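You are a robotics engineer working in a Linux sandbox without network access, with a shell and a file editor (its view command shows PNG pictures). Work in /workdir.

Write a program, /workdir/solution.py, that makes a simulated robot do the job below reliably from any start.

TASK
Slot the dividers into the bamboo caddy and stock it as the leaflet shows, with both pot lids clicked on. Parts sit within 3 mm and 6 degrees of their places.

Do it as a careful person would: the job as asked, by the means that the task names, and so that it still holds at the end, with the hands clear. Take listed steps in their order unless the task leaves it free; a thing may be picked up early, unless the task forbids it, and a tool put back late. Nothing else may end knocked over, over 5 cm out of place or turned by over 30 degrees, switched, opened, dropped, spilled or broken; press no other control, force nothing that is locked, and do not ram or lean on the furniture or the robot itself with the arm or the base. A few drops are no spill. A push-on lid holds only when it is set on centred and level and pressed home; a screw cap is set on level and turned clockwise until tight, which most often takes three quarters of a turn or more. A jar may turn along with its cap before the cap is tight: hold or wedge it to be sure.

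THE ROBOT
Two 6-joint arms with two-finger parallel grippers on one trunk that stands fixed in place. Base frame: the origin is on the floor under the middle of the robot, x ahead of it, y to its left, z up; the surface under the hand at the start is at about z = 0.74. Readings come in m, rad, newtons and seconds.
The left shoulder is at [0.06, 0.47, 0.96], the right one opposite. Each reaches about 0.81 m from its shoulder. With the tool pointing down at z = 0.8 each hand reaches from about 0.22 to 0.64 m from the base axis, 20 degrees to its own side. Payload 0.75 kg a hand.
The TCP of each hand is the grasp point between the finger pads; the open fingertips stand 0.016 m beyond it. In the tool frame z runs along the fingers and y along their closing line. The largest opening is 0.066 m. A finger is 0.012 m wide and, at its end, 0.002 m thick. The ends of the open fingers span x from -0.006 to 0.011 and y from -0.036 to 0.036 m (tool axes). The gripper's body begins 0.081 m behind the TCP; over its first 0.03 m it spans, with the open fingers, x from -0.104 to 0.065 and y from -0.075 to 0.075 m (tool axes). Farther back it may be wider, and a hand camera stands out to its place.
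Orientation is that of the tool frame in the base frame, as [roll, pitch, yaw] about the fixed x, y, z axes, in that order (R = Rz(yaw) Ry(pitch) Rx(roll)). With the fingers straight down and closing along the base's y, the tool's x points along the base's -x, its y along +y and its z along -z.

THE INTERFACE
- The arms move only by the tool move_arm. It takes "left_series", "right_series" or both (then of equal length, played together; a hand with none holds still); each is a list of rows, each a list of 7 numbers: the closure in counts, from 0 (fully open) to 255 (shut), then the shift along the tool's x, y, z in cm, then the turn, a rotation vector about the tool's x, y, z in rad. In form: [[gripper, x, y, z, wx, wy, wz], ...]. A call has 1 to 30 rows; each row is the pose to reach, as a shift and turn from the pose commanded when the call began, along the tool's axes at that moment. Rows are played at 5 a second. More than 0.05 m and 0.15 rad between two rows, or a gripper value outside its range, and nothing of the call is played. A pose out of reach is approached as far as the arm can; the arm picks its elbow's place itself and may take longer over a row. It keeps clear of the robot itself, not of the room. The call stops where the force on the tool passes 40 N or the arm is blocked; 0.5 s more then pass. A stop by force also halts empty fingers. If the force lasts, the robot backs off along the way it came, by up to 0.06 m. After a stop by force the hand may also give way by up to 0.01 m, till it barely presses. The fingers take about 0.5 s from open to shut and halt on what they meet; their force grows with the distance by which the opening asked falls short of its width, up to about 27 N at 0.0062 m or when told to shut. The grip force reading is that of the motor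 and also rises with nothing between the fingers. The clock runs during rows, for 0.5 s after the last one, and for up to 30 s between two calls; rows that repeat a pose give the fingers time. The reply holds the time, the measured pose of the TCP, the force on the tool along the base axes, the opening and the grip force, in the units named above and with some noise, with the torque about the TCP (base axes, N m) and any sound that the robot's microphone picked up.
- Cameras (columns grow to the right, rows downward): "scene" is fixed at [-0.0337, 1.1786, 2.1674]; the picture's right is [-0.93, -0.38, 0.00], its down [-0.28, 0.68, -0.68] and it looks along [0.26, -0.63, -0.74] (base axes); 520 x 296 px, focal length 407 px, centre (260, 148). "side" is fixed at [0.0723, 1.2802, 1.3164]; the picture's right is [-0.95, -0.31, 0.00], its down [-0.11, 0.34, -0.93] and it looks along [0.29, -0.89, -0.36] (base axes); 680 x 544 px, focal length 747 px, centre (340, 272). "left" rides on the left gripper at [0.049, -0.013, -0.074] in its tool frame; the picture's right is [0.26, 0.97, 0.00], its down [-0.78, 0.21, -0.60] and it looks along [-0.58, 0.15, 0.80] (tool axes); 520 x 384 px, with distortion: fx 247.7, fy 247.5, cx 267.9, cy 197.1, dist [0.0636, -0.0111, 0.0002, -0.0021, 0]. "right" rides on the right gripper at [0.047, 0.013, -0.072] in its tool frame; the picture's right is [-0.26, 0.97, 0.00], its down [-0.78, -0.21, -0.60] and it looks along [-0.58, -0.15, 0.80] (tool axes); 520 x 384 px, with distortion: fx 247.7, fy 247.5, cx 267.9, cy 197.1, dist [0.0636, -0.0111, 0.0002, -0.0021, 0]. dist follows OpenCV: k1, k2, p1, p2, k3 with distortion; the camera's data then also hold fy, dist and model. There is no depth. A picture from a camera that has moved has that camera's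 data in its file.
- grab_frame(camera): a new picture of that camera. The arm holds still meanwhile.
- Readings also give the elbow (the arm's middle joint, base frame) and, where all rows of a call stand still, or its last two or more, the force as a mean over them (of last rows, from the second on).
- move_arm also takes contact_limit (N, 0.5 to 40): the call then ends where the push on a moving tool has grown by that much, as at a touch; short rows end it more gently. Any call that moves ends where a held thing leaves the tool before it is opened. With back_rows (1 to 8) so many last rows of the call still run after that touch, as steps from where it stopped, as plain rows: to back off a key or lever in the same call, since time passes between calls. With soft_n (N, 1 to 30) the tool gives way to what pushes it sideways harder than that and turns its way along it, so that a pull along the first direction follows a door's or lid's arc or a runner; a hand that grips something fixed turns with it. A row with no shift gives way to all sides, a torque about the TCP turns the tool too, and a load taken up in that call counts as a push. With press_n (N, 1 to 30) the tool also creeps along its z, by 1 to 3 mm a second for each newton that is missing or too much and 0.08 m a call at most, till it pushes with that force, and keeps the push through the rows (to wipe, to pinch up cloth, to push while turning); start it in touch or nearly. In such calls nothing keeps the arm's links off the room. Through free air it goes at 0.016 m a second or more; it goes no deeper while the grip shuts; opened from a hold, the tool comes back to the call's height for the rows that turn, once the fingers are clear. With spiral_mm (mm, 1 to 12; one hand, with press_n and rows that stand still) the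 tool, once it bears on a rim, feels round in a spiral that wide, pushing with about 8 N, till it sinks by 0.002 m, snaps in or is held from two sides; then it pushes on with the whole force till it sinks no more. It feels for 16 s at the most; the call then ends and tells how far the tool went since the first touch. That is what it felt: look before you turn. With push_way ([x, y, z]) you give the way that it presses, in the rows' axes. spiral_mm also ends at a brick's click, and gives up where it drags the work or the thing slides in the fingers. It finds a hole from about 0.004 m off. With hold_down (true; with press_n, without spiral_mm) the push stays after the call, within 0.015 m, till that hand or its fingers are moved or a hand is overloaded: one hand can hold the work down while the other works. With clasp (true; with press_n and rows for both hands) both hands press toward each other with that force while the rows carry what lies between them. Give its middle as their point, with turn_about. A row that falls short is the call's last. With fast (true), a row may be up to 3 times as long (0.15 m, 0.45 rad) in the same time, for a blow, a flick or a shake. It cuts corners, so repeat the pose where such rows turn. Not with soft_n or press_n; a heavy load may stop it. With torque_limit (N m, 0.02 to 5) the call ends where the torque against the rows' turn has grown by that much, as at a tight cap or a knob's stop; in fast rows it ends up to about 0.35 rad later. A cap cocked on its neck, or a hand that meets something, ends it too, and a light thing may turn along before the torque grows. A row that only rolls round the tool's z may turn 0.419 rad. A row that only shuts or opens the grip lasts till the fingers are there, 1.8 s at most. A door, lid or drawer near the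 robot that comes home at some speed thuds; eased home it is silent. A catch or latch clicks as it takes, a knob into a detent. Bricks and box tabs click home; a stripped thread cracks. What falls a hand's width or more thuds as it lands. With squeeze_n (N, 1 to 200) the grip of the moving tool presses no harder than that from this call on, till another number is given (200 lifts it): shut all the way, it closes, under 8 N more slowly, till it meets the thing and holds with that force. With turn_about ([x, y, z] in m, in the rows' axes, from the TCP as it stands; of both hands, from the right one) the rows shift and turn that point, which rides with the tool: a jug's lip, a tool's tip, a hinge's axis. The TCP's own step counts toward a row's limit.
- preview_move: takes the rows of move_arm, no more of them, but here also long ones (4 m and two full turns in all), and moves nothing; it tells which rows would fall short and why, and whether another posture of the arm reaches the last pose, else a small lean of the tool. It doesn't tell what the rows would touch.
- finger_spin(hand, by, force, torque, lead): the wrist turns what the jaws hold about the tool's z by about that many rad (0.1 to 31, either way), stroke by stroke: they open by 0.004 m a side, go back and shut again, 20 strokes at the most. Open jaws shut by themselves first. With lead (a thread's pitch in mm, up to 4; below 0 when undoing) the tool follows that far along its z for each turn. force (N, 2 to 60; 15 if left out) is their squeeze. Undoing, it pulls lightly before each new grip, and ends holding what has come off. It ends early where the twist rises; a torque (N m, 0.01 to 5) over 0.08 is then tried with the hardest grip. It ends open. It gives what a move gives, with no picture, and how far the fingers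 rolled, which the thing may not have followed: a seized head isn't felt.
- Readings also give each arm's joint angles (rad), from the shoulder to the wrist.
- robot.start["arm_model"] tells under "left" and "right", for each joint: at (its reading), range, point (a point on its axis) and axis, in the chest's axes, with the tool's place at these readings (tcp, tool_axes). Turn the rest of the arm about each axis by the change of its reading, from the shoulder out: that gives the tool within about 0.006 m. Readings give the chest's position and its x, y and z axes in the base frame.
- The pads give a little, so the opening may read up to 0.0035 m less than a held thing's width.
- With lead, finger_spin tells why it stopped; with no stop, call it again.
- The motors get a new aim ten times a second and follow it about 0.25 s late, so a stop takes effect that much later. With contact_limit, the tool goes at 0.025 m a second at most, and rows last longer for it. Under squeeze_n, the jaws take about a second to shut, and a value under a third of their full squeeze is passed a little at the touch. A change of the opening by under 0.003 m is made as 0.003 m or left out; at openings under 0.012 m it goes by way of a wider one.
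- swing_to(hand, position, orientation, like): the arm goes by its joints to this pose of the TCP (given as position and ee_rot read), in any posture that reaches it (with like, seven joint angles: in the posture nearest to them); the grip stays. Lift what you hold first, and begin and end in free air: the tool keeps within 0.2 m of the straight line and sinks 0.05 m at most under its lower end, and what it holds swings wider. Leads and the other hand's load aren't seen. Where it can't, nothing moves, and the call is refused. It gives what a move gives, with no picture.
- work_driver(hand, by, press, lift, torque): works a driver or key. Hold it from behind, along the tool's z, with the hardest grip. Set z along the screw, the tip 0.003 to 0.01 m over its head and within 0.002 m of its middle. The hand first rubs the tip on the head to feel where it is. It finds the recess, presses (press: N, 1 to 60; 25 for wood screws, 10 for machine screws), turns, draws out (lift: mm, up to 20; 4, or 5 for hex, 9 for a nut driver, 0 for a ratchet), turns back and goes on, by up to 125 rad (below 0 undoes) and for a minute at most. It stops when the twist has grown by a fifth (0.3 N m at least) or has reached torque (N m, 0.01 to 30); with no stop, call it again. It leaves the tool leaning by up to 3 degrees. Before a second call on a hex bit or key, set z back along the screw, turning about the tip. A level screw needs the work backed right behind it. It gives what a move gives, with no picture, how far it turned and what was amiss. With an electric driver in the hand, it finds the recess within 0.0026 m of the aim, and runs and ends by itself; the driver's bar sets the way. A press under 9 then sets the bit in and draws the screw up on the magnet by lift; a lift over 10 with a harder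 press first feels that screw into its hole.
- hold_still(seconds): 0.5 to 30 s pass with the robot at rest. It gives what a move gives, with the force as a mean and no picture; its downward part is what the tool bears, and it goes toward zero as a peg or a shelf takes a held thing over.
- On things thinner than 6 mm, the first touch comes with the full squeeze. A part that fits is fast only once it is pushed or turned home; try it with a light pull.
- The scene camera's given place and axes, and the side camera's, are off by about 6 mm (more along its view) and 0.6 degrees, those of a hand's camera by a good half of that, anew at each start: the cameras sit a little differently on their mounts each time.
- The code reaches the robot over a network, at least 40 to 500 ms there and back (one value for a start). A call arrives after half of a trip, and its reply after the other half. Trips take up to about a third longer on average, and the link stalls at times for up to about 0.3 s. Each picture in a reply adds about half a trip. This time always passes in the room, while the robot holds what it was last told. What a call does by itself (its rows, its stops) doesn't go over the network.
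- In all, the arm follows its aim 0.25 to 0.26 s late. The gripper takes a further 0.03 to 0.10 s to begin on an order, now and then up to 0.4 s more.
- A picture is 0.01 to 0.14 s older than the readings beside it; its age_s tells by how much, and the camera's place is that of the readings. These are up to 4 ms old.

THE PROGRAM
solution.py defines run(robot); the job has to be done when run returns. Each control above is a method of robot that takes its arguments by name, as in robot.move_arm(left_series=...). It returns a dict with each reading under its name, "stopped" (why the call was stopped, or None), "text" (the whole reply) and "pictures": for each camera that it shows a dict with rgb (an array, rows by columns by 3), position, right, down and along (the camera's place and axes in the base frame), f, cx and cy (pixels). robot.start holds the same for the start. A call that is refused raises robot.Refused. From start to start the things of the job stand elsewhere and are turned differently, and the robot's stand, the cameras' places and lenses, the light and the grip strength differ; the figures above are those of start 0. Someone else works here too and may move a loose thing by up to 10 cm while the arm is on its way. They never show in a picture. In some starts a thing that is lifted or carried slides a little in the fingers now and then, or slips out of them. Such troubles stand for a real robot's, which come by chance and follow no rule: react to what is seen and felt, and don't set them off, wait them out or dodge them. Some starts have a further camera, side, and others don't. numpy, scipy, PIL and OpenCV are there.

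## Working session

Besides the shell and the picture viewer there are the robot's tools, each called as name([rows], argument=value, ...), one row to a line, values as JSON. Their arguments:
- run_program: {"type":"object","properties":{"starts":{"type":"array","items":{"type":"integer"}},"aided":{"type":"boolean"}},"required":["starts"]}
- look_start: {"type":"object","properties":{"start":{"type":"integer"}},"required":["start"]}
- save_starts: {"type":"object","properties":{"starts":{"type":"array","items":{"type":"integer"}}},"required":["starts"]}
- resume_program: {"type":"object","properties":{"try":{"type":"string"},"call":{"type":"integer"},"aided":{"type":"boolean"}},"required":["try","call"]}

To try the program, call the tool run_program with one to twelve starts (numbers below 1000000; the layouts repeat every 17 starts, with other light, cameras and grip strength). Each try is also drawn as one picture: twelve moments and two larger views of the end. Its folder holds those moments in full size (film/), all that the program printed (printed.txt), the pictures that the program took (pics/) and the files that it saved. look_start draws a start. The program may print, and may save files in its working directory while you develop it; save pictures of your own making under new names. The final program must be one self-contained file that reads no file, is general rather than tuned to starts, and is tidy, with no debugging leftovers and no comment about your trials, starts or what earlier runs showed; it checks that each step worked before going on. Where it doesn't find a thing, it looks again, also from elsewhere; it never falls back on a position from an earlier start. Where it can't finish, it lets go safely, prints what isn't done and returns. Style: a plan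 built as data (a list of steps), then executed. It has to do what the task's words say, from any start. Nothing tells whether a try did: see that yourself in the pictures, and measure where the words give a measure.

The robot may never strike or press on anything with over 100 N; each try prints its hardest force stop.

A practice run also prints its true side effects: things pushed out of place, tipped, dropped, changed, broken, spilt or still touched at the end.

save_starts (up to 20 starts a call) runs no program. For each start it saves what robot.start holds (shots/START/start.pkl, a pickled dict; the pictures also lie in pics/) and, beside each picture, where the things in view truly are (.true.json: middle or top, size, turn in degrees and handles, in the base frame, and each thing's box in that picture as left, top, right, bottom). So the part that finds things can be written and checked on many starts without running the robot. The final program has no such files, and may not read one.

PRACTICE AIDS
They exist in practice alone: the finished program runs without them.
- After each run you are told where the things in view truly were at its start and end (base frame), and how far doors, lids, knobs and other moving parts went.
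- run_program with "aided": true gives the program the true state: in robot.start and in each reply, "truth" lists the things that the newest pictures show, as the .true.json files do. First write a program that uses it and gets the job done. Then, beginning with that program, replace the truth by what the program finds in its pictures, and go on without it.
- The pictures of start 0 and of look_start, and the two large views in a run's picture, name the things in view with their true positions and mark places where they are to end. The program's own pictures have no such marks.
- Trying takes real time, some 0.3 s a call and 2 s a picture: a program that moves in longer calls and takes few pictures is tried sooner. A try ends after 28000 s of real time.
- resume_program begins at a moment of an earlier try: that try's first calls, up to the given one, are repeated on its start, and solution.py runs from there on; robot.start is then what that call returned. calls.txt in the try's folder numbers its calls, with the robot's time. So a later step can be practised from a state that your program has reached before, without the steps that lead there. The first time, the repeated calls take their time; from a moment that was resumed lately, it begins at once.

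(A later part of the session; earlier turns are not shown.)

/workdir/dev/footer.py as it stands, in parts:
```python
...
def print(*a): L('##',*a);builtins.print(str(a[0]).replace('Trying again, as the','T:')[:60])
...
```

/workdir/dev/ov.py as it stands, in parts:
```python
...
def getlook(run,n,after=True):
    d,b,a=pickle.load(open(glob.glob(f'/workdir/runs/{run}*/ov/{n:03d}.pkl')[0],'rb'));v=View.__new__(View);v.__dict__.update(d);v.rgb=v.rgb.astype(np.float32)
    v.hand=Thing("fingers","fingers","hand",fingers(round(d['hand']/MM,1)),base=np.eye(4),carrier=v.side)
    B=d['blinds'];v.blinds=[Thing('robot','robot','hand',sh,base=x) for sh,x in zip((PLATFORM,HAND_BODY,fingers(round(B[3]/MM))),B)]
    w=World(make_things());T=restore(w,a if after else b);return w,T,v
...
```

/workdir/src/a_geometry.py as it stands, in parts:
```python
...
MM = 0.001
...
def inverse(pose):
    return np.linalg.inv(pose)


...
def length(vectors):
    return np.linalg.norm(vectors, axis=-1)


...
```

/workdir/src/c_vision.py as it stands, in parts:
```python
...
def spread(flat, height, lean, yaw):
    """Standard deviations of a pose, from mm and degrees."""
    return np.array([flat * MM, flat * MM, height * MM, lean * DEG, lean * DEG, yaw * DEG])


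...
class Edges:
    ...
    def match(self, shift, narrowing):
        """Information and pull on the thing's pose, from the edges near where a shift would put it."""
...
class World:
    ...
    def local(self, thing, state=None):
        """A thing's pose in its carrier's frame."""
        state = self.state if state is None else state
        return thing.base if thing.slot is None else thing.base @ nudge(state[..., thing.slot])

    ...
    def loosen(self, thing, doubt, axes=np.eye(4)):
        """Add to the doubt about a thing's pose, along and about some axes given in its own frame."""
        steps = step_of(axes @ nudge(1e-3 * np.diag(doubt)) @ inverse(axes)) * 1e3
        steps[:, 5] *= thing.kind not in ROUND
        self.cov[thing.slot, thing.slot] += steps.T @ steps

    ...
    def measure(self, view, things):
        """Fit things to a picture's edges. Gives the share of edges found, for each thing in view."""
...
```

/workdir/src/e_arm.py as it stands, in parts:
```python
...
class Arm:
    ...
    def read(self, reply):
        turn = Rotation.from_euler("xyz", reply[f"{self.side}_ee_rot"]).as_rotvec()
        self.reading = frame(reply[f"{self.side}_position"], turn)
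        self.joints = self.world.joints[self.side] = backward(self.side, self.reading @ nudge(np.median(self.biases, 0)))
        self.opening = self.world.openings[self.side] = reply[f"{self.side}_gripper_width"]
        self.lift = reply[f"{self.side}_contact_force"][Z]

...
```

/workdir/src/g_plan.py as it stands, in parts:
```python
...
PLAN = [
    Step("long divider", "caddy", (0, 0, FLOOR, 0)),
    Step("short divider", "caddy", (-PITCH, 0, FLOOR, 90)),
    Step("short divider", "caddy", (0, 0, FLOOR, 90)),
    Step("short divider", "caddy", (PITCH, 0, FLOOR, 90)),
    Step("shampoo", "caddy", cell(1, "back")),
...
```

run_program(starts=[0,1,2,3,5,6,7,8,10,12], aided=true)

```text
start 0: the program ran to its end; ended at 2746 s after 1248 calls; force stops 1, the hardest at 40 N; side effects: none; picture: runs/019_start0/film.png
truly, at the start (base frame, m): bamboo caddy middle [0.489, 0.038, 0.762], turned 99.0 degrees; long divider middle [0.291, 0.063, 0.764], turned -89.0 degrees; short divider middle [0.28, 0.272, 0.764], turned -121.0 degrees; short divider middle [0.314, 0.251, 0.764], turned -121.0 degrees; short divider middle [0.349, 0.231, 0.764], turned -121.0 degrees; mini shampoo middle [0.395, -0.171, 0.785], turned 46.0 degrees; mini conditioner middle [0.519, -0.362, 0.785], turned 123.0 degrees; mini shower gel middle [0.42, -0.313, 0.785], turned -63.0 degrees; mini lotion middle [0.492, -0.219, 0.785], turned 17.0 degrees; swab pot middle [0.308, 0.453, 0.769], turned 145.0 degrees; cotton pad pot middle [0.542, 0.272, 0.769], turned -177.0 degrees; shower cap box middle [0.357, -0.003, 0.77], turned -101.0 degrees; bath cube box middle [0.337, -0.358, 0.77], turned 175.0 degrees; pot lid middle [0.485, 0.474, 0.754], turned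 -179.0 degrees; pot lid middle [0.369, 0.365, 0.754], turned 98.0 degrees; slotted rest middle [0.291, 0.063, 0.748], turned -89.0 degrees
truly, at the end (base frame, m): bamboo caddy middle [0.487, 0.04, 0.762], turned 100.0 degrees; long divider middle [0.486, 0.039, 0.766], turned -80.0 degrees; short divider middle [0.477, 0.09, 0.766], turned 10.0 degrees; short divider middle [0.486, 0.039, 0.766], turned -171.0 degrees; short divider middle [0.495, -0.011, 0.766], turned -170.0 degrees; mini shampoo middle [0.475, -0.039, 0.793], turned 41.0 degrees; mini conditioner middle [0.466, 0.012, 0.793], turned -168.0 degrees; mini shower gel middle [0.458, 0.061, 0.793], turned -10.0 degrees; mini lotion middle [0.448, 0.111, 0.793], turned 72.0 degrees; swab pot middle [0.523, -0.032, 0.777], turned 52.0 degrees; cotton pad pot middle [0.495, 0.118, 0.777], turned 120.0 degrees; shower cap box middle [0.515, 0.018, 0.778], turned -80.0 degrees; bath cube box middle [0.507, 0.07, 0.778], turned -171.0 degrees; pot lid middle [0.495, 0.118, 0.813], turned -152.0 degrees; pot lid middle [0.523, -0.032, 0.813], turned 80.0 degrees; slotted rest middle [0.316, 0.25, 0.748], turned -121.0 degrees
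T: left arm was stopped: stopped in row 3 (left hand): the f
T: swab pot sticks on its way down.
T: pad pot isn't where it was.
T: pad pot isn't found.
T: pad pot isn't found.
T: pad pot isn't found.
T: pad pot isn't found.
T: pad pot isn't found.
T: pad pot isn't found.
T: pad pot isn't found.
Stopping, as the pad pot could not be put in its place.
Not done: pad pot on the caddy
calls 1248 clock 2746.2 cpu 183 wall 2163

start 1: the program ran to its end; ended at 2360 s after 1087 calls; force stops 0; side effects: none; picture: runs/019_start1/film.png
truly, at the start (base frame, m): bamboo caddy middle [0.458, 0.058, 0.762], turned -91.0 degrees; long divider middle [0.304, -0.049, 0.764], turned -101.0 degrees; short divider middle [0.277, 0.262, 0.764], turned -97.0 degrees; short divider middle [0.317, 0.257, 0.764], turned -97.0 degrees; short divider middle [0.356, 0.253, 0.764], turned -97.0 degrees; mini shampoo middle [0.329, -0.314, 0.785], turned -31.0 degrees; mini conditioner middle [0.416, -0.132, 0.785], turned -26.0 degrees; mini shower gel middle [0.438, -0.224, 0.785], turned -50.0 degrees; mini lotion middle [0.473, -0.3, 0.785], turned -109.0 degrees; swab pot middle [0.57, 0.277, 0.769], turned 96.0 degrees; cotton pad pot middle [0.608, 0.074, 0.769], turned -112.0 degrees; shower cap box middle [0.308, -0.207, 0.77], turned -60.0 degrees; bath cube box middle [0.496, -0.161, 0.77], turned 176.0 degrees; pot lid middle [0.513, 0.498, 0.754], turned -77.0 degrees; pot lid middle [0.443, 0.413, 0.754], turned 130.0 degrees; slotted rest middle [0.304, -0.049, 0.748], turned -101.0 degrees
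truly, at the end (base frame, m): bamboo caddy middle [0.46, 0.058, 0.762], turned -91.0 degrees; long divider middle [0.46, 0.058, 0.766], turned -91.0 degrees; short divider middle [0.46, 0.006, 0.766], turned 179.0 degrees; short divider middle [0.46, 0.058, 0.766], turned 179.0 degrees; short divider middle [0.461, 0.108, 0.766], turned 179.0 degrees; mini shampoo middle [0.486, 0.131, 0.793], turned 14.0 degrees; mini conditioner middle [0.485, 0.082, 0.793], turned 33.0 degrees; mini shower gel middle [0.486, 0.031, 0.793], turned 10.0 degrees; mini lotion middle [0.485, -0.017, 0.793], turned -50.0 degrees; swab pot middle [0.433, 0.135, 0.777], turned 6.0 degrees; cotton pad pot middle [0.432, -0.017, 0.777], turned -126.0 degrees; shower cap box middle [0.435, 0.083, 0.778], turned 0.0 degrees; bath cube box middle [0.434, 0.034, 0.778], turned 179.0 degrees; pot lid middle [0.432, -0.017, 0.813], turned -91.0 degrees; pot lid middle [0.433, 0.135, 0.813], turned 83.0 degrees; slotted rest middle [0.316, 0.258, 0.748], turned -97.0 degrees
T: bath cube box isn't where it was.
T: swab pot isn't where it was.
T: swab pot isn't found.
T: swab pot isn't found.
T: swab pot isn't found.
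T: swab pot isn't found.
T: swab pot isn't found.
T: swab pot isn't found.
T: swab pot isn't found.
Stopping, as the swab pot could not be put in its place.
Not done: swab pot on the caddy, pad pot on the caddy
calls 1087 clock 2359.5 cpu 135 wall 1733

start 2: the program ran to its end; ended at 2426 s after 1191 calls; force stops 0; side effects: none; picture: runs/019_start2/film.png
truly, at the start (base frame, m): bamboo caddy middle [0.327, -0.036, 0.762], turned 90.0 degrees; long divider middle [0.213, -0.028, 0.764], turned -86.0 degrees; short divider middle [0.239, 0.172, 0.764], turned -106.0 degrees; short divider middle [0.278, 0.161, 0.764], turned -106.0 degrees; short divider middle [0.316, 0.15, 0.764], turned -106.0 degrees; mini shampoo middle [0.206, -0.173, 0.785], turned -157.0 degrees; mini conditioner middle [0.479, -0.235, 0.785], turned -17.0 degrees; mini shower gel middle [0.328, -0.426, 0.785], turned -161.0 degrees; mini lotion middle [0.28, -0.237, 0.785], turned -170.0 degrees; swab pot middle [0.506, 0.373, 0.769], turned 62.0 degrees; cotton pad pot middle [0.333, 0.411, 0.769], turned 93.0 degrees; shower cap box middle [0.506, -0.104, 0.77], turned 121.0 degrees; bath cube box middle [0.353, -0.205, 0.77], turned 30.0 degrees; pot lid middle [0.414, 0.21, 0.754], turned -16.0 degrees; pot lid middle [0.509, 0.092, 0.754], turned -112.0 degrees; slotted rest middle [0.278, 0.161, 0.748], turned -106.0 degrees
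truly, at the end (base frame, m): bamboo caddy middle [0.328, -0.041, 0.762], turned 91.0 degrees; long divider middle [0.328, -0.041, 0.766], turned -89.0 degrees; short divider middle [0.328, 0.01, 0.766], turned 1.0 degrees; short divider middle [0.329, -0.041, 0.766], turned -179.0 degrees; short divider middle [0.329, -0.092, 0.766], turned -179.0 degrees; mini shampoo middle [0.304, -0.118, 0.793], turned 128.0 degrees; mini conditioner middle [0.303, -0.066, 0.793], turned -91.0 degrees; mini shower gel middle [0.301, -0.013, 0.793], turned 153.0 degrees; mini lotion middle [0.301, 0.036, 0.793], turned 145.0 degrees; swab pot middle [0.355, -0.117, 0.777], turned 19.0 degrees; cotton pad pot middle [0.35, 0.039, 0.777], turned 47.0 degrees; shower cap box middle [0.355, -0.065, 0.778], turned -88.0 degrees; bath cube box middle [0.353, -0.014, 0.778], turned 1.0 degrees; pot lid middle [0.35, 0.039, 0.813], turned -14.0 degrees; pot lid middle [0.355, -0.117, 0.813], turned -97.0 degrees
T: lid 1 isn't where it was.
T: pad pot isn't where it was.
T: pad pot isn't found.
T: pad pot isn't found.
T: pad pot isn't found.
T: pad pot isn't found.
T: pad pot isn't found.
T: pad pot isn't found.
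T: pad pot isn't found.
Stopping, as the pad pot could not be put in its place.
Not done: pad pot on the caddy
calls 1191 clock 2425.5 cpu 159 wall 1865

start 3: the program ran to its end; ended at 1382 s after 646 calls; force stops 0; side effects: none; picture: runs/019_start3/film.png
truly, at the start (base frame, m): bamboo caddy middle [0.528, -0.021, 0.762], turned 81.0 degrees; long divider middle [0.314, 0.016, 0.764], turned -84.0 degrees; short divider middle [0.311, 0.238, 0.764], turned -83.0 degrees; short divider middle [0.35, 0.243, 0.764], turned -83.0 degrees; short divider middle [0.39, 0.247, 0.764], turned -83.0 degrees; mini shampoo middle [0.389, -0.202, 0.785], turned -69.0 degrees; mini conditioner middle [0.326, -0.346, 0.785], turned 145.0 degrees; mini shower gel middle [0.569, -0.222, 0.785], turned 31.0 degrees; mini lotion middle [0.451, -0.294, 0.785], turned 92.0 degrees; swab pot middle [0.487, 0.37, 0.769], turned 171.0 degrees; cotton pad pot middle [0.557, 0.192, 0.769], turned 146.0 degrees; shower cap box middle [0.369, -0.101, 0.77], turned -147.0 degrees; bath cube box middle [0.477, -0.208, 0.77], turned -46.0 degrees; pot lid middle [0.395, 0.042, 0.754], turned 18.0 degrees; pot lid middle [0.636, 0.292, 0.754], turned 52.0 degrees; slotted rest middle [0.314, 0.016, 0.748], turned -84.0 degrees
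truly, at the end (base frame, m): bamboo caddy middle [0.532, -0.025, 0.762], turned 81.0 degrees; long divider middle [0.531, -0.025, 0.766], turned -99.0 degrees; short divider middle [0.54, 0.025, 0.766], turned 171.0 degrees; short divider middle [0.532, -0.025, 0.766], turned 171.0 degrees; short divider middle [0.523, -0.075, 0.766], turned 171.0 degrees; mini shampoo middle [0.494, -0.096, 0.793], turned -2.0 degrees; mini conditioner middle [0.501, -0.046, 0.793], turned 136.0 degrees; mini shower gel middle [0.511, 0.005, 0.793], turned 36.0 degrees; mini lotion middle [0.517, 0.056, 0.793], turned 98.0 degrees; swab pot middle [0.487, 0.37, 0.769], turned 171.0 degrees; cotton pad pot middle [0.557, 0.192, 0.769], turned 146.0 degrees; shower cap box middle [0.551, -0.054, 0.778], turned 171.0 degrees; bath cube box middle [0.477, -0.208, 0.77], turned -46.0 degrees; pot lid middle [0.395, 0.042, 0.754], turned 18.0 degrees; pot lid middle [0.636, 0.292, 0.754], turned 52.0 degrees; slotted rest middle [0.363, 0.242, 0.748], turned -83.0 degrees
T: short divider 1 sticks on its way down.
T: short divider 1 doesn't go in.
Trying again, as no hand can bring the bath cube box to its 
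Trying again, as no hand can bring the bath cube box to its 
Trying again, as no hand can bring the bath cube box to its 
Trying again, as no hand can bring the bath cube box to its 
Trying again, as no hand can bring the bath cube box to its 
Trying again, as no hand can bring the bath cube box to its 
Trying again, as no hand can bring the bath cube box to its 
Trying again, as no hand can bring the bath cube box to its 
Stopping, as the bath cube box could not be put in its place
Not done: lotion on the caddy, bath cube box on the caddy, s
calls 646 clock 1382.1 cpu 146 wall 1209

start 5: the program ran to its end; ended at 2344 s after 1125 calls; force stops 0; side effects: none; picture: runs/019_start5/film.png
truly, at the start (base frame, m): bamboo caddy middle [0.409, 0.08, 0.762], turned -90.0 degrees; long divider middle [0.218, 0.014, 0.764], turned -82.0 degrees; short divider middle [0.249, 0.365, 0.764], turned -116.0 degrees; short divider middle [0.285, 0.348, 0.764], turned -116.0 degrees; short divider middle [0.321, 0.33, 0.764], turned -116.0 degrees; mini shampoo middle [0.314, -0.335, 0.785], turned -9.0 degrees; mini conditioner middle [0.369, -0.077, 0.785], turned -70.0 degrees; mini shower gel middle [0.518, 0.048, 0.785], turned 13.0 degrees; mini lotion middle [0.441, -0.14, 0.785], turned 171.0 degrees; swab pot middle [0.539, 0.155, 0.769], turned 53.0 degrees; cotton pad pot middle [0.29, 0.15, 0.769], turned -83.0 degrees; shower cap box middle [0.507, -0.065, 0.77], turned -179.0 degrees; bath cube box middle [0.397, -0.221, 0.77], turned 85.0 degrees; pot lid middle [0.476, 0.31, 0.754], turned 150.0 degrees; pot lid middle [0.536, 0.233, 0.754], turned 176.0 degrees; slotted rest middle [0.218, 0.014, 0.748], turned -82.0 degrees
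truly, at the end (base frame, m): bamboo caddy middle [0.41, 0.077, 0.762], turned -89.0 degrees; long divider middle [0.41, 0.077, 0.766], turned 91.0 degrees; short divider middle [0.411, 0.026, 0.766], turned -179.0 degrees; short divider middle [0.41, 0.077, 0.766], turned -179.0 degrees; short divider middle [0.41, 0.127, 0.766], turned -179.0 degrees; mini shampoo middle [0.434, 0.155, 0.793], turned 6.0 degrees; mini conditioner middle [0.434, 0.101, 0.793], turned -84.0 degrees; mini shower gel middle [0.435, 0.051, 0.793], turned -31.0 degrees; mini lotion middle [0.436, 0.002, 0.793], turned 172.0 degrees; swab pot middle [0.384, 0.154, 0.777], turned 84.0 degrees; cotton pad pot middle [0.385, 0.001, 0.777], turned -127.0 degrees; shower cap box middle [0.383, 0.102, 0.778], turned -179.0 degrees; bath cube box middle [0.384, 0.052, 0.778], turned 91.0 degrees; pot lid middle [0.385, 0.001, 0.813], turned 107.0 degrees; pot lid middle [0.384, 0.154, 0.813], turned 162.0 degrees; slotted rest middle [0.293, 0.344, 0.748], turned -115.0 degrees
T: pad pot isn't where it was.
T: pad pot isn't found.
T: pad pot isn't found.
T: pad pot isn't found.
T: pad pot isn't found.
T: pad pot isn't found.
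T: pad pot isn't found.
T: pad pot isn't found.
Stopping, as the pad pot could not be put in its place.
Not done: conditioner on the caddy, pad pot on the caddy
calls 1125 clock 2344.0 cpu 140 wall 1778

start 6: the program ran to its end; ended at 1878 s after 772 calls; force stops 0; side effects: none; picture: runs/019_start6/film.png
truly, at the start (base frame, m): bamboo caddy middle [0.384, -0.047, 0.762], turned -78.0 degrees; long divider middle [0.228, 0.042, 0.764], turned -102.0 degrees; short divider middle [0.273, 0.249, 0.764], turned -86.0 degrees; short divider middle [0.313, 0.252, 0.764], turned -86.0 degrees; short divider middle [0.353, 0.254, 0.764], turned -86.0 degrees; mini shampoo middle [0.585, -0.212, 0.785], turned 41.0 degrees; mini conditioner middle [0.519, -0.111, 0.785], turned 36.0 degrees; mini shower gel middle [0.442, -0.434, 0.785], turned -176.0 degrees; mini lotion middle [0.571, -0.028, 0.785], turned 147.0 degrees; swab pot middle [0.36, 0.117, 0.769], turned 4.0 degrees; cotton pad pot middle [0.523, 0.044, 0.769], turned 121.0 degrees; shower cap box middle [0.399, -0.247, 0.77], turned 123.0 degrees; bath cube box middle [0.302, -0.291, 0.77], turned -161.0 degrees; pot lid middle [0.364, 0.364, 0.754], turned -104.0 degrees; pot lid middle [0.481, 0.255, 0.754], turned -145.0 degrees; slotted rest middle [0.228, 0.042, 0.748], turned -102.0 degrees
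truly, at the end (base frame, m): bamboo caddy middle [0.384, -0.046, 0.762], turned -78.0 degrees; long divider middle [0.385, -0.046, 0.766], turned 102.0 degrees; short divider middle [0.396, -0.095, 0.766], turned -168.0 degrees; short divider middle [0.385, -0.046, 0.766], turned -168.0 degrees; short divider middle [0.375, 0.004, 0.766], turned -168.0 degrees; mini shampoo middle [0.394, 0.036, 0.793], turned 36.0 degrees; mini conditioner middle [0.404, -0.015, 0.793], turned 48.0 degrees; mini shower gel middle [0.415, -0.065, 0.793], turned -104.0 degrees; mini lotion middle [0.426, -0.116, 0.793], turned -172.0 degrees; swab pot middle [0.345, 0.023, 0.777], turned -46.0 degrees; cotton pad pot middle [0.376, -0.125, 0.777], turned 149.0 degrees; shower cap box middle [0.354, -0.025, 0.778], turned 101.0 degrees; bath cube box middle [0.364, -0.076, 0.778], turned 12.0 degrees; pot lid middle [0.376, -0.125, 0.813], turned -120.0 degrees; pot lid middle [0.345, 0.023, 0.813], turned 167.0 degrees; slotted rest middle [0.312, 0.252, 0.748], turned -86.0 degrees
T: bath cube box isn't where it was.
The caddy is stocked and both lids are clicked on.
calls 772 clock 1878.1 cpu 106 wall 1488

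start 7: the program ran to its end; ended at 2592 s after 1027 calls; force stops 0; side effects: none; picture: runs/019_start7/film.png
truly, at the start (base frame, m): bamboo caddy middle [0.471, -0.005, 0.762], turned 170.0 degrees; long divider middle [0.284, -0.107, 0.764], turned -95.0 degrees; short divider middle [0.309, 0.203, 0.764], turned -123.0 degrees; short divider middle [0.342, 0.181, 0.764], turned -123.0 degrees; short divider middle [0.376, 0.16, 0.764], turned -123.0 degrees; mini shampoo middle [0.489, -0.237, 0.785], turned 46.0 degrees; mini conditioner middle [0.582, -0.414, 0.785], turned -151.0 degrees; mini shower gel middle [0.407, -0.203, 0.785], turned -14.0 degrees; mini lotion middle [0.364, -0.505, 0.785], turned -160.0 degrees; swab pot middle [0.364, 0.37, 0.769], turned -128.0 degrees; cotton pad pot middle [0.55, 0.156, 0.769], turned -173.0 degrees; shower cap box middle [0.411, -0.407, 0.77], turned -21.0 degrees; bath cube box middle [0.491, -0.137, 0.77], turned 26.0 degrees; pot lid middle [0.637, 0.201, 0.754], turned 82.0 degrees; pot lid middle [0.61, 0.336, 0.754], turned -155.0 degrees; slotted rest middle [0.342, 0.181, 0.748], turned -123.0 degrees
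truly, at the end (base frame, m): bamboo caddy middle [0.474, -0.003, 0.762], turned 170.0 degrees; long divider middle [0.474, -0.003, 0.766], turned -10.0 degrees; short divider middle [0.423, 0.006, 0.766], turned -100.0 degrees; short divider middle [0.473, -0.003, 0.766], turned -100.0 degrees; short divider middle [0.524, -0.013, 0.766], turned -100.0 degrees; mini shampoo middle [0.544, -0.042, 0.793], turned 22.0 degrees; mini conditioner middle [0.493, -0.034, 0.793], turned -101.0 degrees; mini shower gel middle [0.444, -0.024, 0.793], turned 3.0 degrees; mini lotion middle [0.393, -0.014, 0.793], turned -95.0 degrees; swab pot middle [0.553, 0.006, 0.777], turned 177.0 degrees; cotton pad pot middle [0.402, 0.038, 0.777], turned 134.0 degrees; shower cap box middle [0.503, 0.017, 0.778], turned -11.0 degrees; bath cube box middle [0.452, 0.025, 0.778], turned -10.0 degrees; pot lid middle [0.553, 0.006, 0.813], turned 81.0 degrees; pot lid middle [0.402, 0.038, 0.813], turned -150.0 degrees; slotted rest middle [0.341, 0.182, 0.748], turned -123.0 degrees
T: swab pot isn't where it was.
T: swab pot isn't found.
T: swab pot isn't found.
T: swab pot isn't found.
T: swab pot isn't found.
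T: swab pot isn't found.
T: swab pot isn't found.
T: swab pot isn't found.
Stopping, as the swab pot could not be put in its place.
Not done: swab pot on the caddy, pad pot on the caddy
calls 1027 clock 2591.7 cpu 135 wall 1876

start 8: the program ran to its end; ended at 2426 s after 1116 calls; force stops 0; side effects: none; picture: runs/019_start8/film.png
truly, at the start (base frame, m): bamboo caddy middle [0.469, 0.159, 0.762], turned 12.0 degrees; long divider middle [0.23, 0.034, 0.764], turned -84.0 degrees; short divider middle [0.289, 0.305, 0.764], turned -66.0 degrees; short divider middle [0.325, 0.321, 0.764], turned -66.0 degrees; short divider middle [0.362, 0.337, 0.764], turned -66.0 degrees; mini shampoo middle [0.234, -0.222, 0.785], turned -177.0 degrees; mini conditioner middle [0.478, -0.185, 0.785], turned -122.0 degrees; mini shower gel middle [0.362, -0.238, 0.785], turned -12.0 degrees; mini lotion middle [0.408, -0.027, 0.785], turned 8.0 degrees; swab pot middle [0.571, 0.417, 0.769], turned -167.0 degrees; cotton pad pot middle [0.479, 0.552, 0.769], turned -118.0 degrees; shower cap box middle [0.356, -0.094, 0.77], turned 11.0 degrees; bath cube box middle [0.304, 0.011, 0.77], turned 161.0 degrees; pot lid middle [0.259, 0.432, 0.754], turned 115.0 degrees; pot lid middle [0.511, 0.347, 0.754], turned -111.0 degrees; slotted rest middle [0.23, 0.034, 0.748], turned -84.0 degrees
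truly, at the end (base frame, m): bamboo caddy middle [0.466, 0.162, 0.762], turned 12.0 degrees; long divider middle [0.466, 0.163, 0.766], turned -168.0 degrees; short divider middle [0.515, 0.173, 0.766], turned 102.0 degrees; short divider middle [0.415, 0.153, 0.766], turned 102.0 degrees; short divider middle [0.466, 0.163, 0.766], turned 102.0 degrees; mini shampoo middle [0.386, 0.171, 0.793], turned -165.0 degrees; mini conditioner middle [0.434, 0.182, 0.793], turned 10.0 degrees; mini shower gel middle [0.484, 0.192, 0.793], turned 165.0 degrees; mini lotion middle [0.535, 0.202, 0.793], turned 66.0 degrees; swab pot middle [0.393, 0.122, 0.777], turned 161.0 degrees; cotton pad pot middle [0.544, 0.156, 0.777], turned -148.0 degrees; shower cap box middle [0.446, 0.132, 0.778], turned 11.0 degrees; bath cube box middle [0.496, 0.141, 0.778], turned -79.0 degrees; pot lid middle [0.544, 0.156, 0.813], turned -155.0 degrees; pot lid middle [0.393, 0.122, 0.813], turned -29.0 degrees; slotted rest middle [0.326, 0.321, 0.748], turned -66.0 degrees
T: pad pot sticks on its way down.
T: swab pot isn't where it was.
T: swab pot isn't found.
T: swab pot isn't found.
T: swab pot isn't found.
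T: swab pot isn't found.
T: swab pot isn't found.
T: swab pot isn't found.
T: swab pot isn't found.
Stopping, as the swab pot could not be put in its place.
Not done: swab pot on the caddy
calls 1116 clock 2425.7 cpu 151 wall 1849

start 10: the program ran to its end; ended at 1630 s after 739 calls; force stops 0; side effects: none; picture: runs/019_start10/film.png
truly, at the start (base frame, m): bamboo caddy middle [0.379, -0.019, 0.762], turned -90.0 degrees; long divider middle [0.227, 0.028, 0.764], turned -97.0 degrees; short divider middle [0.246, 0.211, 0.764], turned -100.0 degrees; short divider middle [0.285, 0.204, 0.764], turned -100.0 degrees; short divider middle [0.325, 0.197, 0.764], turned -100.0 degrees; mini shampoo middle [0.578, -0.055, 0.785], turned 55.0 degrees; mini conditioner middle [0.523, 0.076, 0.785], turned -101.0 degrees; mini shower gel middle [0.238, -0.134, 0.785], turned -95.0 degrees; mini lotion middle [0.445, -0.215, 0.785], turned 65.0 degrees; swab pot middle [0.538, 0.164, 0.769], turned -127.0 degrees; cotton pad pot middle [0.438, 0.316, 0.769], turned 80.0 degrees; shower cap box middle [0.504, -0.39, 0.77], turned 171.0 degrees; bath cube box middle [0.48, -0.08, 0.77], turned -13.0 degrees; pot lid middle [0.251, 0.327, 0.754], turned -149.0 degrees; pot lid middle [0.428, 0.433, 0.754], turned -26.0 degrees; slotted rest middle [0.285, 0.204, 0.748], turned -100.0 degrees
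truly, at the end (base frame, m): bamboo caddy middle [0.379, -0.016, 0.762], turned -90.0 degrees; long divider middle [0.379, -0.016, 0.766], turned 91.0 degrees; short divider middle [0.38, -0.067, 0.766], turned -180.0 degrees; short divider middle [0.379, -0.016, 0.766], turned -180.0 degrees; short divider middle [0.379, 0.035, 0.766], turned 0.0 degrees; mini shampoo middle [0.404, 0.059, 0.793], turned 55.0 degrees; mini conditioner middle [0.403, 0.008, 0.793], turned -132.0 degrees; mini shower gel middle [0.405, -0.04, 0.793], turned -49.0 degrees; mini lotion middle [0.407, -0.091, 0.793], turned 95.0 degrees; swab pot middle [0.352, 0.06, 0.777], turned -95.0 degrees; cotton pad pot middle [0.355, -0.092, 0.777], turned 81.0 degrees; shower cap box middle [0.354, 0.01, 0.778], turned -180.0 degrees; bath cube box middle [0.353, -0.042, 0.778], turned 0.0 degrees; pot lid middle [0.352, 0.06, 0.813], turned -118.0 degrees; pot lid middle [0.355, -0.092, 0.813], turned -27.0 degrees; slotted rest middle [0.281, 0.205, 0.748], turned -100.0 degrees
The caddy is stocked and both lids are clicked on.
calls 739 clock 1630.3 cpu 97 wall 1305

start 12: the program ran to its end; ended at 944 s after 411 calls; force stops 0; side effects: none; picture: runs/019_start12/film.png
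truly, at the start (base frame, m): bamboo caddy middle [0.473, -0.006, 0.762], turned -80.0 degrees; long divider middle [0.341, -0.002, 0.764], turned -90.0 degrees; short divider middle [0.375, 0.239, 0.764], turned -101.0 degrees; short divider middle [0.415, 0.231, 0.764], turned -101.0 degrees; short divider middle [0.454, 0.224, 0.764], turned -101.0 degrees; mini shampoo middle [0.284, -0.066, 0.785], turned 2.0 degrees; mini conditioner middle [0.45, -0.418, 0.785], turned -16.0 degrees; mini shower gel middle [0.407, -0.267, 0.785], turned -129.0 degrees; mini lotion middle [0.602, -0.216, 0.785], turned -87.0 degrees; swab pot middle [0.62, 0.225, 0.769], turned 122.0 degrees; cotton pad pot middle [0.585, 0.157, 0.769], turned 98.0 degrees; shower cap box middle [0.596, 0.021, 0.77], turned -179.0 degrees; bath cube box middle [0.339, -0.359, 0.77], turned -114.0 degrees; pot lid middle [0.324, 0.37, 0.754], turned -108.0 degrees; pot lid middle [0.477, 0.336, 0.754], turned 96.0 degrees; slotted rest middle [0.341, -0.002, 0.748], turned -90.0 degrees
truly, at the end (base frame, m): bamboo caddy middle [0.473, -0.007, 0.762], turned -80.0 degrees; long divider middle [0.473, -0.007, 0.766], turned -80.0 degrees; short divider middle [0.483, -0.057, 0.766], turned 10.0 degrees; short divider middle [0.474, -0.007, 0.766], turned -170.0 degrees; short divider middle [0.465, 0.043, 0.766], turned -170.0 degrees; mini shampoo middle [0.486, 0.072, 0.793], turned 27.0 degrees; mini conditioner middle [0.494, 0.021, 0.793], turned 72.0 degrees; mini shower gel middle [0.503, -0.028, 0.793], turned -155.0 degrees; mini lotion middle [0.513, -0.078, 0.793], turned -32.0 degrees; swab pot middle [0.62, 0.225, 0.769], turned 122.0 degrees; cotton pad pot middle [0.585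, 0.157, 0.769], turned 98.0 degrees; shower cap box middle [0.596, 0.021, 0.77], turned -179.0 degrees; bath cube box middle [0.339, -0.359, 0.77], turned -114.0 degrees; pot lid middle [0.324, 0.37, 0.754], turned -108.0 degrees; pot lid middle [0.477, 0.336, 0.754], turned 96.0 degrees; slotted rest middle [0.411, 0.232, 0.748], turned -101.0 degrees
Trying again, as no hand can bring the shower cap box to its
Trying again, as no hand can bring the shower cap box to its
Trying again, as no hand can bring the shower cap box to its
Trying again, as no hand can bring the shower cap box to its
Trying again, as no hand can bring the shower cap box to its
Trying again, as no hand can bring the shower cap box to its
Trying again, as no hand can bring the shower cap box to its
Trying again, as no hand can bring the shower cap box to its
Stopping, as the shower cap box could not be put in its plac
Not done: shower cap box on the caddy, bath cube box on the 
calls 411 clock 943.7 cpu 173 wall 908
```

```bash
cd /workdir
for s in 0 1 2 5 6 7 8 10; do echo "== $s"; grep -A10 -m1 "^INSPECT" runs/019_start$s/log.txt | awk '{gsub(/\[/,"");gsub(/\]/,"");n=NF; if($1=="INSPECT") printf "%s ",$0; else printf "%s(%s %s %s) ",substr($1,1,3) substr($2,1,1)*(n>7),$(n-5),$(n-4),$(n-3)}'; echo; grep "press\|heard" runs/019_start$s/log.txt | cut -c1-140; done
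```

```text
== 0
INSPECT False call 792 sha0(0.7 -1.0 -0.5) con0(1.9 -1.1 -0.2) sho0(0.4 -1.8 -0.3) lot0(0.3 0.7 -0.2) sho0(-0.2 1.0 -0.2) bat0(0.9 -0.0 0.0) swa0(1.5 3.5 0.8) pad0(-0.8 3.5 1.0) lid2(-0.0 0.2 -0.2) lid1(0.1 -0.7 -0.1) 
   text: heard: snap
    press 7 [-0.5 2.8 -8.4] [9.3, -7.7, 17.9] [-0.2 2.8 -9.4] [23.1, -19.5, 21.1] [0.6 2.4 -6.3] [-4.8, 3.6, -0.1]
   text: heard: snap
    press 7 [-1.6 0.7 -4.7] [4.4, -3.8, 19.3] [-1.1 1.5 -5.4] [6.0, -6.0, 19.8] [-2.1 1.9 -4.6] [-13.1, 8.3, 2.1]
== 1
INSPECT False call 662 sha0(-0.9 -2.6 -0.6) con0(0.5 -0.7 -0.4) sho0(0.3 0.2 -0.5) lot0(-2.1 0.2 -0.1) sho0(0.5 0.8 -0.0) bat0(-1.4 0.3 0.0) swa0(-0.1 -2.8 0.5) pad0(-2.8 -1.8 0.3) lid2(-0.3 -0.1 -0.1) lid1(0.1 0.0 0.0) 
   text: heard: snap
    press 6 [0.8 0.6 -0.7] [0.8, -3.4, 14.2] [0.5 0.6 -1.8] [8.9, -10.8, 18.7] [0.8 0.1 -1.5] [-12.7, 14.0, 1.2]
   text: heard: snap
    press 7 [0.9 4.0 -2.4] [-8.5, 7.4, 15.7] [1.2 4.1 -3.2] [-1.3, -4.0, 18.8] [0.9 3.7 -3.2] [-4.6, 6.6, 4.1]
== 2
INSPECT False call 679 sha0(-0.8 -0.6 -0.3) con0(2.2 1.5 -0.2) sho0(3.6 1.5 -0.2) lot0(1.4 -0.7 0.1) sho0(0.6 -0.9 -0.2) bat0(1.1 -0.4 -0.0) swa0(0.6 -0.3 0.2) pad0(1.3 2.4 0.8) lid1(0.0 0.1 0.0) lid2(-0.3 -0.1 -0.3) 
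   text: heard: snap
    press 6 [0.9 2.8 -4.1] [2.0, -8.2, 13.5] [0.2 4.1 -5.5] [6.3, -16.4, 19.0] [0.7 2.6 -5.2] [-11.8, 21.0, 0.3]
   text: heard: snap
    press 5 [-0.3 0.4 -3.6] [2.6, -6.4, 11.2] [0.3 0.7 -4.6] [-5.9, 8.3, 10.4] [-0.2 1.3 -4.4] [-8.4, 13.0, 0.2]
== 5
INSPECT False call 661 sha0(-1.2 -0.5 -0.7) con0(1.9 -1.1 -0.5) sho0(3.9 -0.4 -0.6) lot0(-1.3 -0.9 -0.4) sho0(-0.7 -0.8 -0.1) bat0(-1.6 -0.4 0.1) swa0(0.6 -2.4 -0.2) pad0(-1.7 -1.5 0.3) lid2(-0.1 0.0 0.0) lid1(-0.1 -0.1 -0.1) 
   text: heard: snap
    press 8 [-1.2 -0.3 -1.2] [1.0, 0.1, 19.0] [-0.8 0.1 -2.1] [0.8, 0.9, 21.0] [-1.3 0.6 -1.8] [-5.9, 6.5, 3.0]
   text: heard: snap
    press 7 [-1.0 1.8 -2.7] [-2.3, 5.3, 14.9] [-1.4 2.2 -3.5] [-3.5, 8.1, 18.6] [-1.8 2.1 -3.4] [-10.6, 15.7, 0.7]
== 6
INSPECT False call 718 sha0(-1.7 0.7 -0.4) con0(-0.5 -0.4 -0.5) sho0(-0.8 0.5 -0.5) lot0(0.2 0.2 -0.5) sho0(-0.9 0.3 -0.2) bat0(-0.0 -0.4 -0.1) swa0(-3.4 -1.0 0.2) pad0(-1.1 0.7 0.0) lid1(-0.2 0.1 -0.0) lid2(-0.0 0.0 -0.1) 
   text: heard: snap
    press 6 [-0.1 0.9 -2.9] [5.4, -10.9, 16.4] [-0.0 1.0 -3.9] [6.3, -11.6, 18.4] [-0.9 2.4 -3.8] [-10.3, 17.7, 0.2]
   text: heard: snap
    press 6 [0.9 2.2 -2.2] [-0.3, -3.0, 13.9] [0.8 4.0 -3.6] [0.0, -6.9, 17.4] [0.4 2.7 -3.8] [-4.5, 9.7, 4.6]
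== 7
INSPECT False call 645 sha0(0.5 -0.3 -0.7) con0(0.8 1.0 -0.4) sho0(-0.0 0.4 -0.5) lot0(0.6 -1.4 -0.3) sho0(-0.4 -0.0 -0.4) bat0(0.7 1.3 -0.0) swa0(1.2 2.4 -0.2) pad0(0.3 -3.6 -0.0) lid2(0.2 0.2 0.0) lid1(-0.1 0.1 -0.1) 
   text: heard: snap
    press 7 [-1.8 3.1 -6.1] [2.2, -4.1, 17.0] [-1.6 3.2 -7.1] [15.1, -16.0, 21.3] [0.7 -0.2 -3.8] [-15.3, 12.6, 1.8]
   text: heard: snap
    press 6 [-0.2 0.8 -4.7] [8.1, -12.1, 17.4] [-0.3 1.1 -5.2] [2.9, -2.2, 16.4] [-0.5 2.4 -4.7] [0.1, -1.4, 1.5]
== 8
INSPECT False call 731 sha0(0.0 -1.1 -0.3) con0(-0.8 -0.5 -0.2) sho0(-1.3 -0.8 -0.3) lot0(-0.5 -1.5 -0.2) sho0(0.4 -0.4 0.1) bat0(0.2 -2.0 0.1) swa0(-2.3 1.0 0.6) pad0(-1.6 0.9 0.6) lid1(-0.0 -0.3 0.0) lid2(-0.1 0.2 -0.1) 
   text: heard: snap
    press 8 [-1.8 -0.1 -5.1] [-1.1, 0.3, 18.3] [-1.1 0.4 -5.3] [-7.2, 4.4, 20.4] [-4.2 1.4 -4.6] [-9.2, 7.9, 0.8]
   text: heard: snap
    press 6 [-1.0 -0.2 -2.1] [8.0, -5.3, 14.1] [-1.8 0.7 -3.4] [-4.3, 1.8, 15.9] [-1.8 0.8 -3.2] [-12.0, 7.9, 0.0]
== 10
INSPECT True call 737 sha0(1.5 -0.4 -0.6) con0(1.8 -1.2 -0.5) sho0(-0.8 -0.3 -0.6) lot0(-1.6 1.3 -0.6) sho0(-0.0 0.7 -0.1) bat0(0.3 -0.1 -0.1) swa0(1.3 -0.7 0.4) pad0(-0.6 2.1 -0.0) lid2(0.0 0.1 -0.1) lid1(0.0 0.1 -0.0) 
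   text: heard: snap
    press 5 [0.3 1.3 -4.5] [3.0, -4.2, 12.7] [-0.6 1.1 -5.8] [0.5, -2.4, 15.9] [-1.7 -0.2 -4.3] [-7.8, 9.6, 1.8]
   text: heard: snap
    press 7 [-0.2 2.2 -3.9] [-2.9, 7.2, 15.5] [-0.6 2.5 -5.6] [0.2, 0.4, 17.4] [-0.2 2.7 -5.2] [-10.0, 16.9, 1.1]
```

```bash
cd /workdir/dev && cat > hist.py <<'E'
from ov import *
import re
run=sys.argv[1];log=open(f'/workdir/runs/{run}/log.txt').read().split('\n');cur='';last={}
seat={s.part:s.seat for s in PLAN[4:12]}
for l in log:
    if l.startswith(('PICK','PLACE','INSP')): cur=l[:22]
    if l.startswith('INSP'): break
    m=re.match(r'  look (\d+)',l)
    if not m or 'divider' in cur or cur.startswith('PICK'): continue
    w,T,v=getlook(run,int(m[1]));st=[t for t in w.things if t.carrier is T['caddy'] and t.name in seat]
    for t in st: w.loosen(t,spread(1.5,0,0,0))
    s=w.measure(v,st+[T['caddy']])
    for t in st:
        r=(inverse(seat[t.name])@w.local(t))[:2,3]/MM;sd=np.sqrt(np.diag(w.cov[t.slot,t.slot])[:2].max())/MM
        if s.get(t,0)>.55 and sd<.75 and (t.name not in last or length(r-last[t.name])>1.5): print(m[1],cur[6:],'|',t.name,r.round(1),end='; ');last[t.name]=r
print()
E
for s in 2 5 1; do python hist.py 019_start$s; done; grep -A14 "PLACE shower gel" ../runs/019_start5/log.txt | cut -c1-150
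```

```text
60 shampoo caddy [- | shampoo [-1.5 -0.9]; 69 conditioner cadd | conditioner [0.6 1.4]; 79 shower gel caddy | shower gel [1.6 1.6]; 97 shower cap box c | shower cap box [ 0.4 -1.2]; 105 bath cube box ca | bath cube box [1.3 0.2]; 114 swab pot caddy [ | swab pot [-1.2  0.5]; 119 pad pot caddy [7 | shower gel [3.2 1.5]; 119 pad pot caddy [7 | lotion [ 1.6 -0.9]; 130 lid 1 swab pot [ | conditioner [2.5 1.9]; 147 lid 2 pad pot [0 | swab pot [ 0.8 -0.5]; 
63 shampoo caddy [- | shampoo [-1.9 -0.1]; 72 conditioner cadd | conditioner [1.3 0.4]; 82 shower gel caddy | shower gel [2.3 1.1]; 92 lotion caddy [76 | shower gel [ 3.1 -0.4]; 92 lotion caddy [76 | lotion [-0.4 -1.4]; 100 shower cap box c | shower cap box [-1.6 -1.2]; 109 bath cube box ca | bath cube box [-2.6 -0.8]; 114 swab pot caddy [ | conditioner [ 2.  -1.1]; 120 swab pot caddy [ | swab pot [ 1.9 -0.2]; 142 lid 1 pad pot [0 | pad pot [0.3 0.9]; 150 lid 1 pad pot [0 | swab pot [ 0.7 -2.4]; 
51 shampoo caddy [- | shampoo [-1.  -1.8]; 59 conditioner cadd | conditioner [ 0.5 -0.7]; 68 shower gel caddy | shower gel [0.6 0.2]; 78 lotion caddy [76 | lotion [-1.3 -0.2]; 86 shower cap box c | shampoo [-0.1 -3.1]; 86 shower cap box c | shower cap box [0.9 0. ]; 99 bath cube box ca | bath cube box [-0.8 -0.1]; 108 swab pot caddy [ | swab pot [-0.2 -1. ]; 116 pad pot caddy [7 | pad pot [-0.5 -1.1]; 140 lid 1 pad pot [0 | swab pot [-0.1 -3.1]; 
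PLACE shower gel caddy [25.5 25.5 8.0] call 338
  look 76 l showergel=76 | rel [-1.1 -1.5 54.9 -0.7 -0.1 -0.1] hand [1.3 -1.6 -0.7 -0.6] | err [2.4 -1.6 -0.4] tilt 0 z [64.0 155.0]
  look 77 r showergel=72 | rel [-1.6 0.6 56.2 0.7 0.4 -0.1] hand [0.7 0.4 0.4 -0.0] | err [2.8 -0.7 0.8] tilt 0 z [64.0 155.0]
    reach z=51.7 [-1.2 1.1 -0.8 0.3 0.3 -0.0] F [ 2 -2  6]
    trim 2
    dip 6.4 went 6.2 [2 0 4]
    reach z=35.7 [-2.1 0.5 -1.2 0.2 0.4 0.1] F [-14  10   1]
  look 78 r conditioner=37 showergel=46 | rel [-2.7 1.5 25.3 0.5 0.7 0.2] hand [0.0 1.1 -0.0 0.3] | err [3.3 0.4 0.0] tilt 1 z [34.0 124.0]
    reach z=18.7 [0.5 0.7 0.8 0.1 0.2 0.2] F [ 3 -3  5]
    reach z=7.2 [-0.9 0.6 1.3 -0.1 0.3 0.0] F [-10   8   4]
  look 79 r showergel=52 | rel [-1.5 1.3 -0.9 0.2 0.6 0.0] hand [-0.5 1.9 -0.7 0.5] | err [3.3 1.0 -0.2] tilt 1 z [8.0 99.0]
    reach z=13.8 [0.4 0.0 -0.2 0.1 0.1 0.0] F [ 14 -11  -6]
    reach z=7.2 [1.5 -0.8 0.4 -0.1 -0.1 0.2] F [0 1 6]
  look 80 r showergel=63 | rel [1.3 -0.5 -1.1 -0.2 -0.2 0.2] hand [-0.6 2.1 -0.6 0.5] | err [3.5 1.4 -0.4] tilt 2 z [8.0 99.0]
    reach z=13.6 [-0.6 -0.4 -1.5 -0.1 0.1 0.1] F [ 2 -2 -8]
--
PLACE shower gel caddy [25.5 25.5 8.0] call 676
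  look 156 l longd=44 showergel=42 padpot=6 | rel [-0.8 0.4 55.3 -0.2 0.2 -0.3] hand [0.4 0.2 -0.6 -0.1] | err [2.6 -0.1 -0.2] tilt 0 z [64.0 154.0]
  look 157 r conditioner=41 showergel=79 | rel [-0.8 0.8 55.6 0.1 0.3 -0.3] hand [0.4 0.5 -0.3 -0.0] | err [2.7 -0.2 0.1] tilt 0 z [64.0 154.0]
    reach z=51.5 [-0.6 1.3 -1.6 0.2 0.2 -0.1] F [-2  0  4]
    trim 2
    dip 8.6 went 8.1 [-1  1  4]
    reach z=35.5 [0.7 0.1 -0.3 0.3 0.3 0.2] F [-6  7  2]
  look 158 r showergel=59 | rel [-0.7 1.0 26.2 0.7 1.0 0.2] hand [-0.9 1.3 -0.8 0.7] | err [2.9 0.0 -0.3] tilt 0 z [35.0 125.0]
    reach z=18.5 [-0.7 -0.1 -1.2 -0.1 0.1 -0.0] F [ 2 -3  5]
    reach z=7.0 [-1.1 -0.0 0.6 -0.2 0.2 0.0] F [-5  4  5]
  look 159 r showergel=61 | rel [-1.2 0.2 -1.1 -0.2 0.3 0.0] hand [-1.0 1.3 -1.1 0.8] | err [3.0 0.6 -0.6] tilt 1 z [8.0 99.0]
    reach z=123.9 [-1.7 -0.1 1.1 0.1 -0.4 -0.0] F [ 0  0 -8]
  look 160 l longd=44 showergel=79 padpot=9 | rel [-0.7 -0.7 -1.1 0.5 0.4 0.0] | err [2.6 -0.6 -0.6] tilt 0 z [8.0 98.0]
  look 161 r longd=44 showergel=75 | rel [-0.6 -0.7 -1.1 0.4 0.4 0.0] | err [2.6 -0.7 -0.5] tilt 0 z [8.0 98.0]
PICK swab pot left tilt 22 v [0.0 4.5 62.3] call 694 t 1467.4
```

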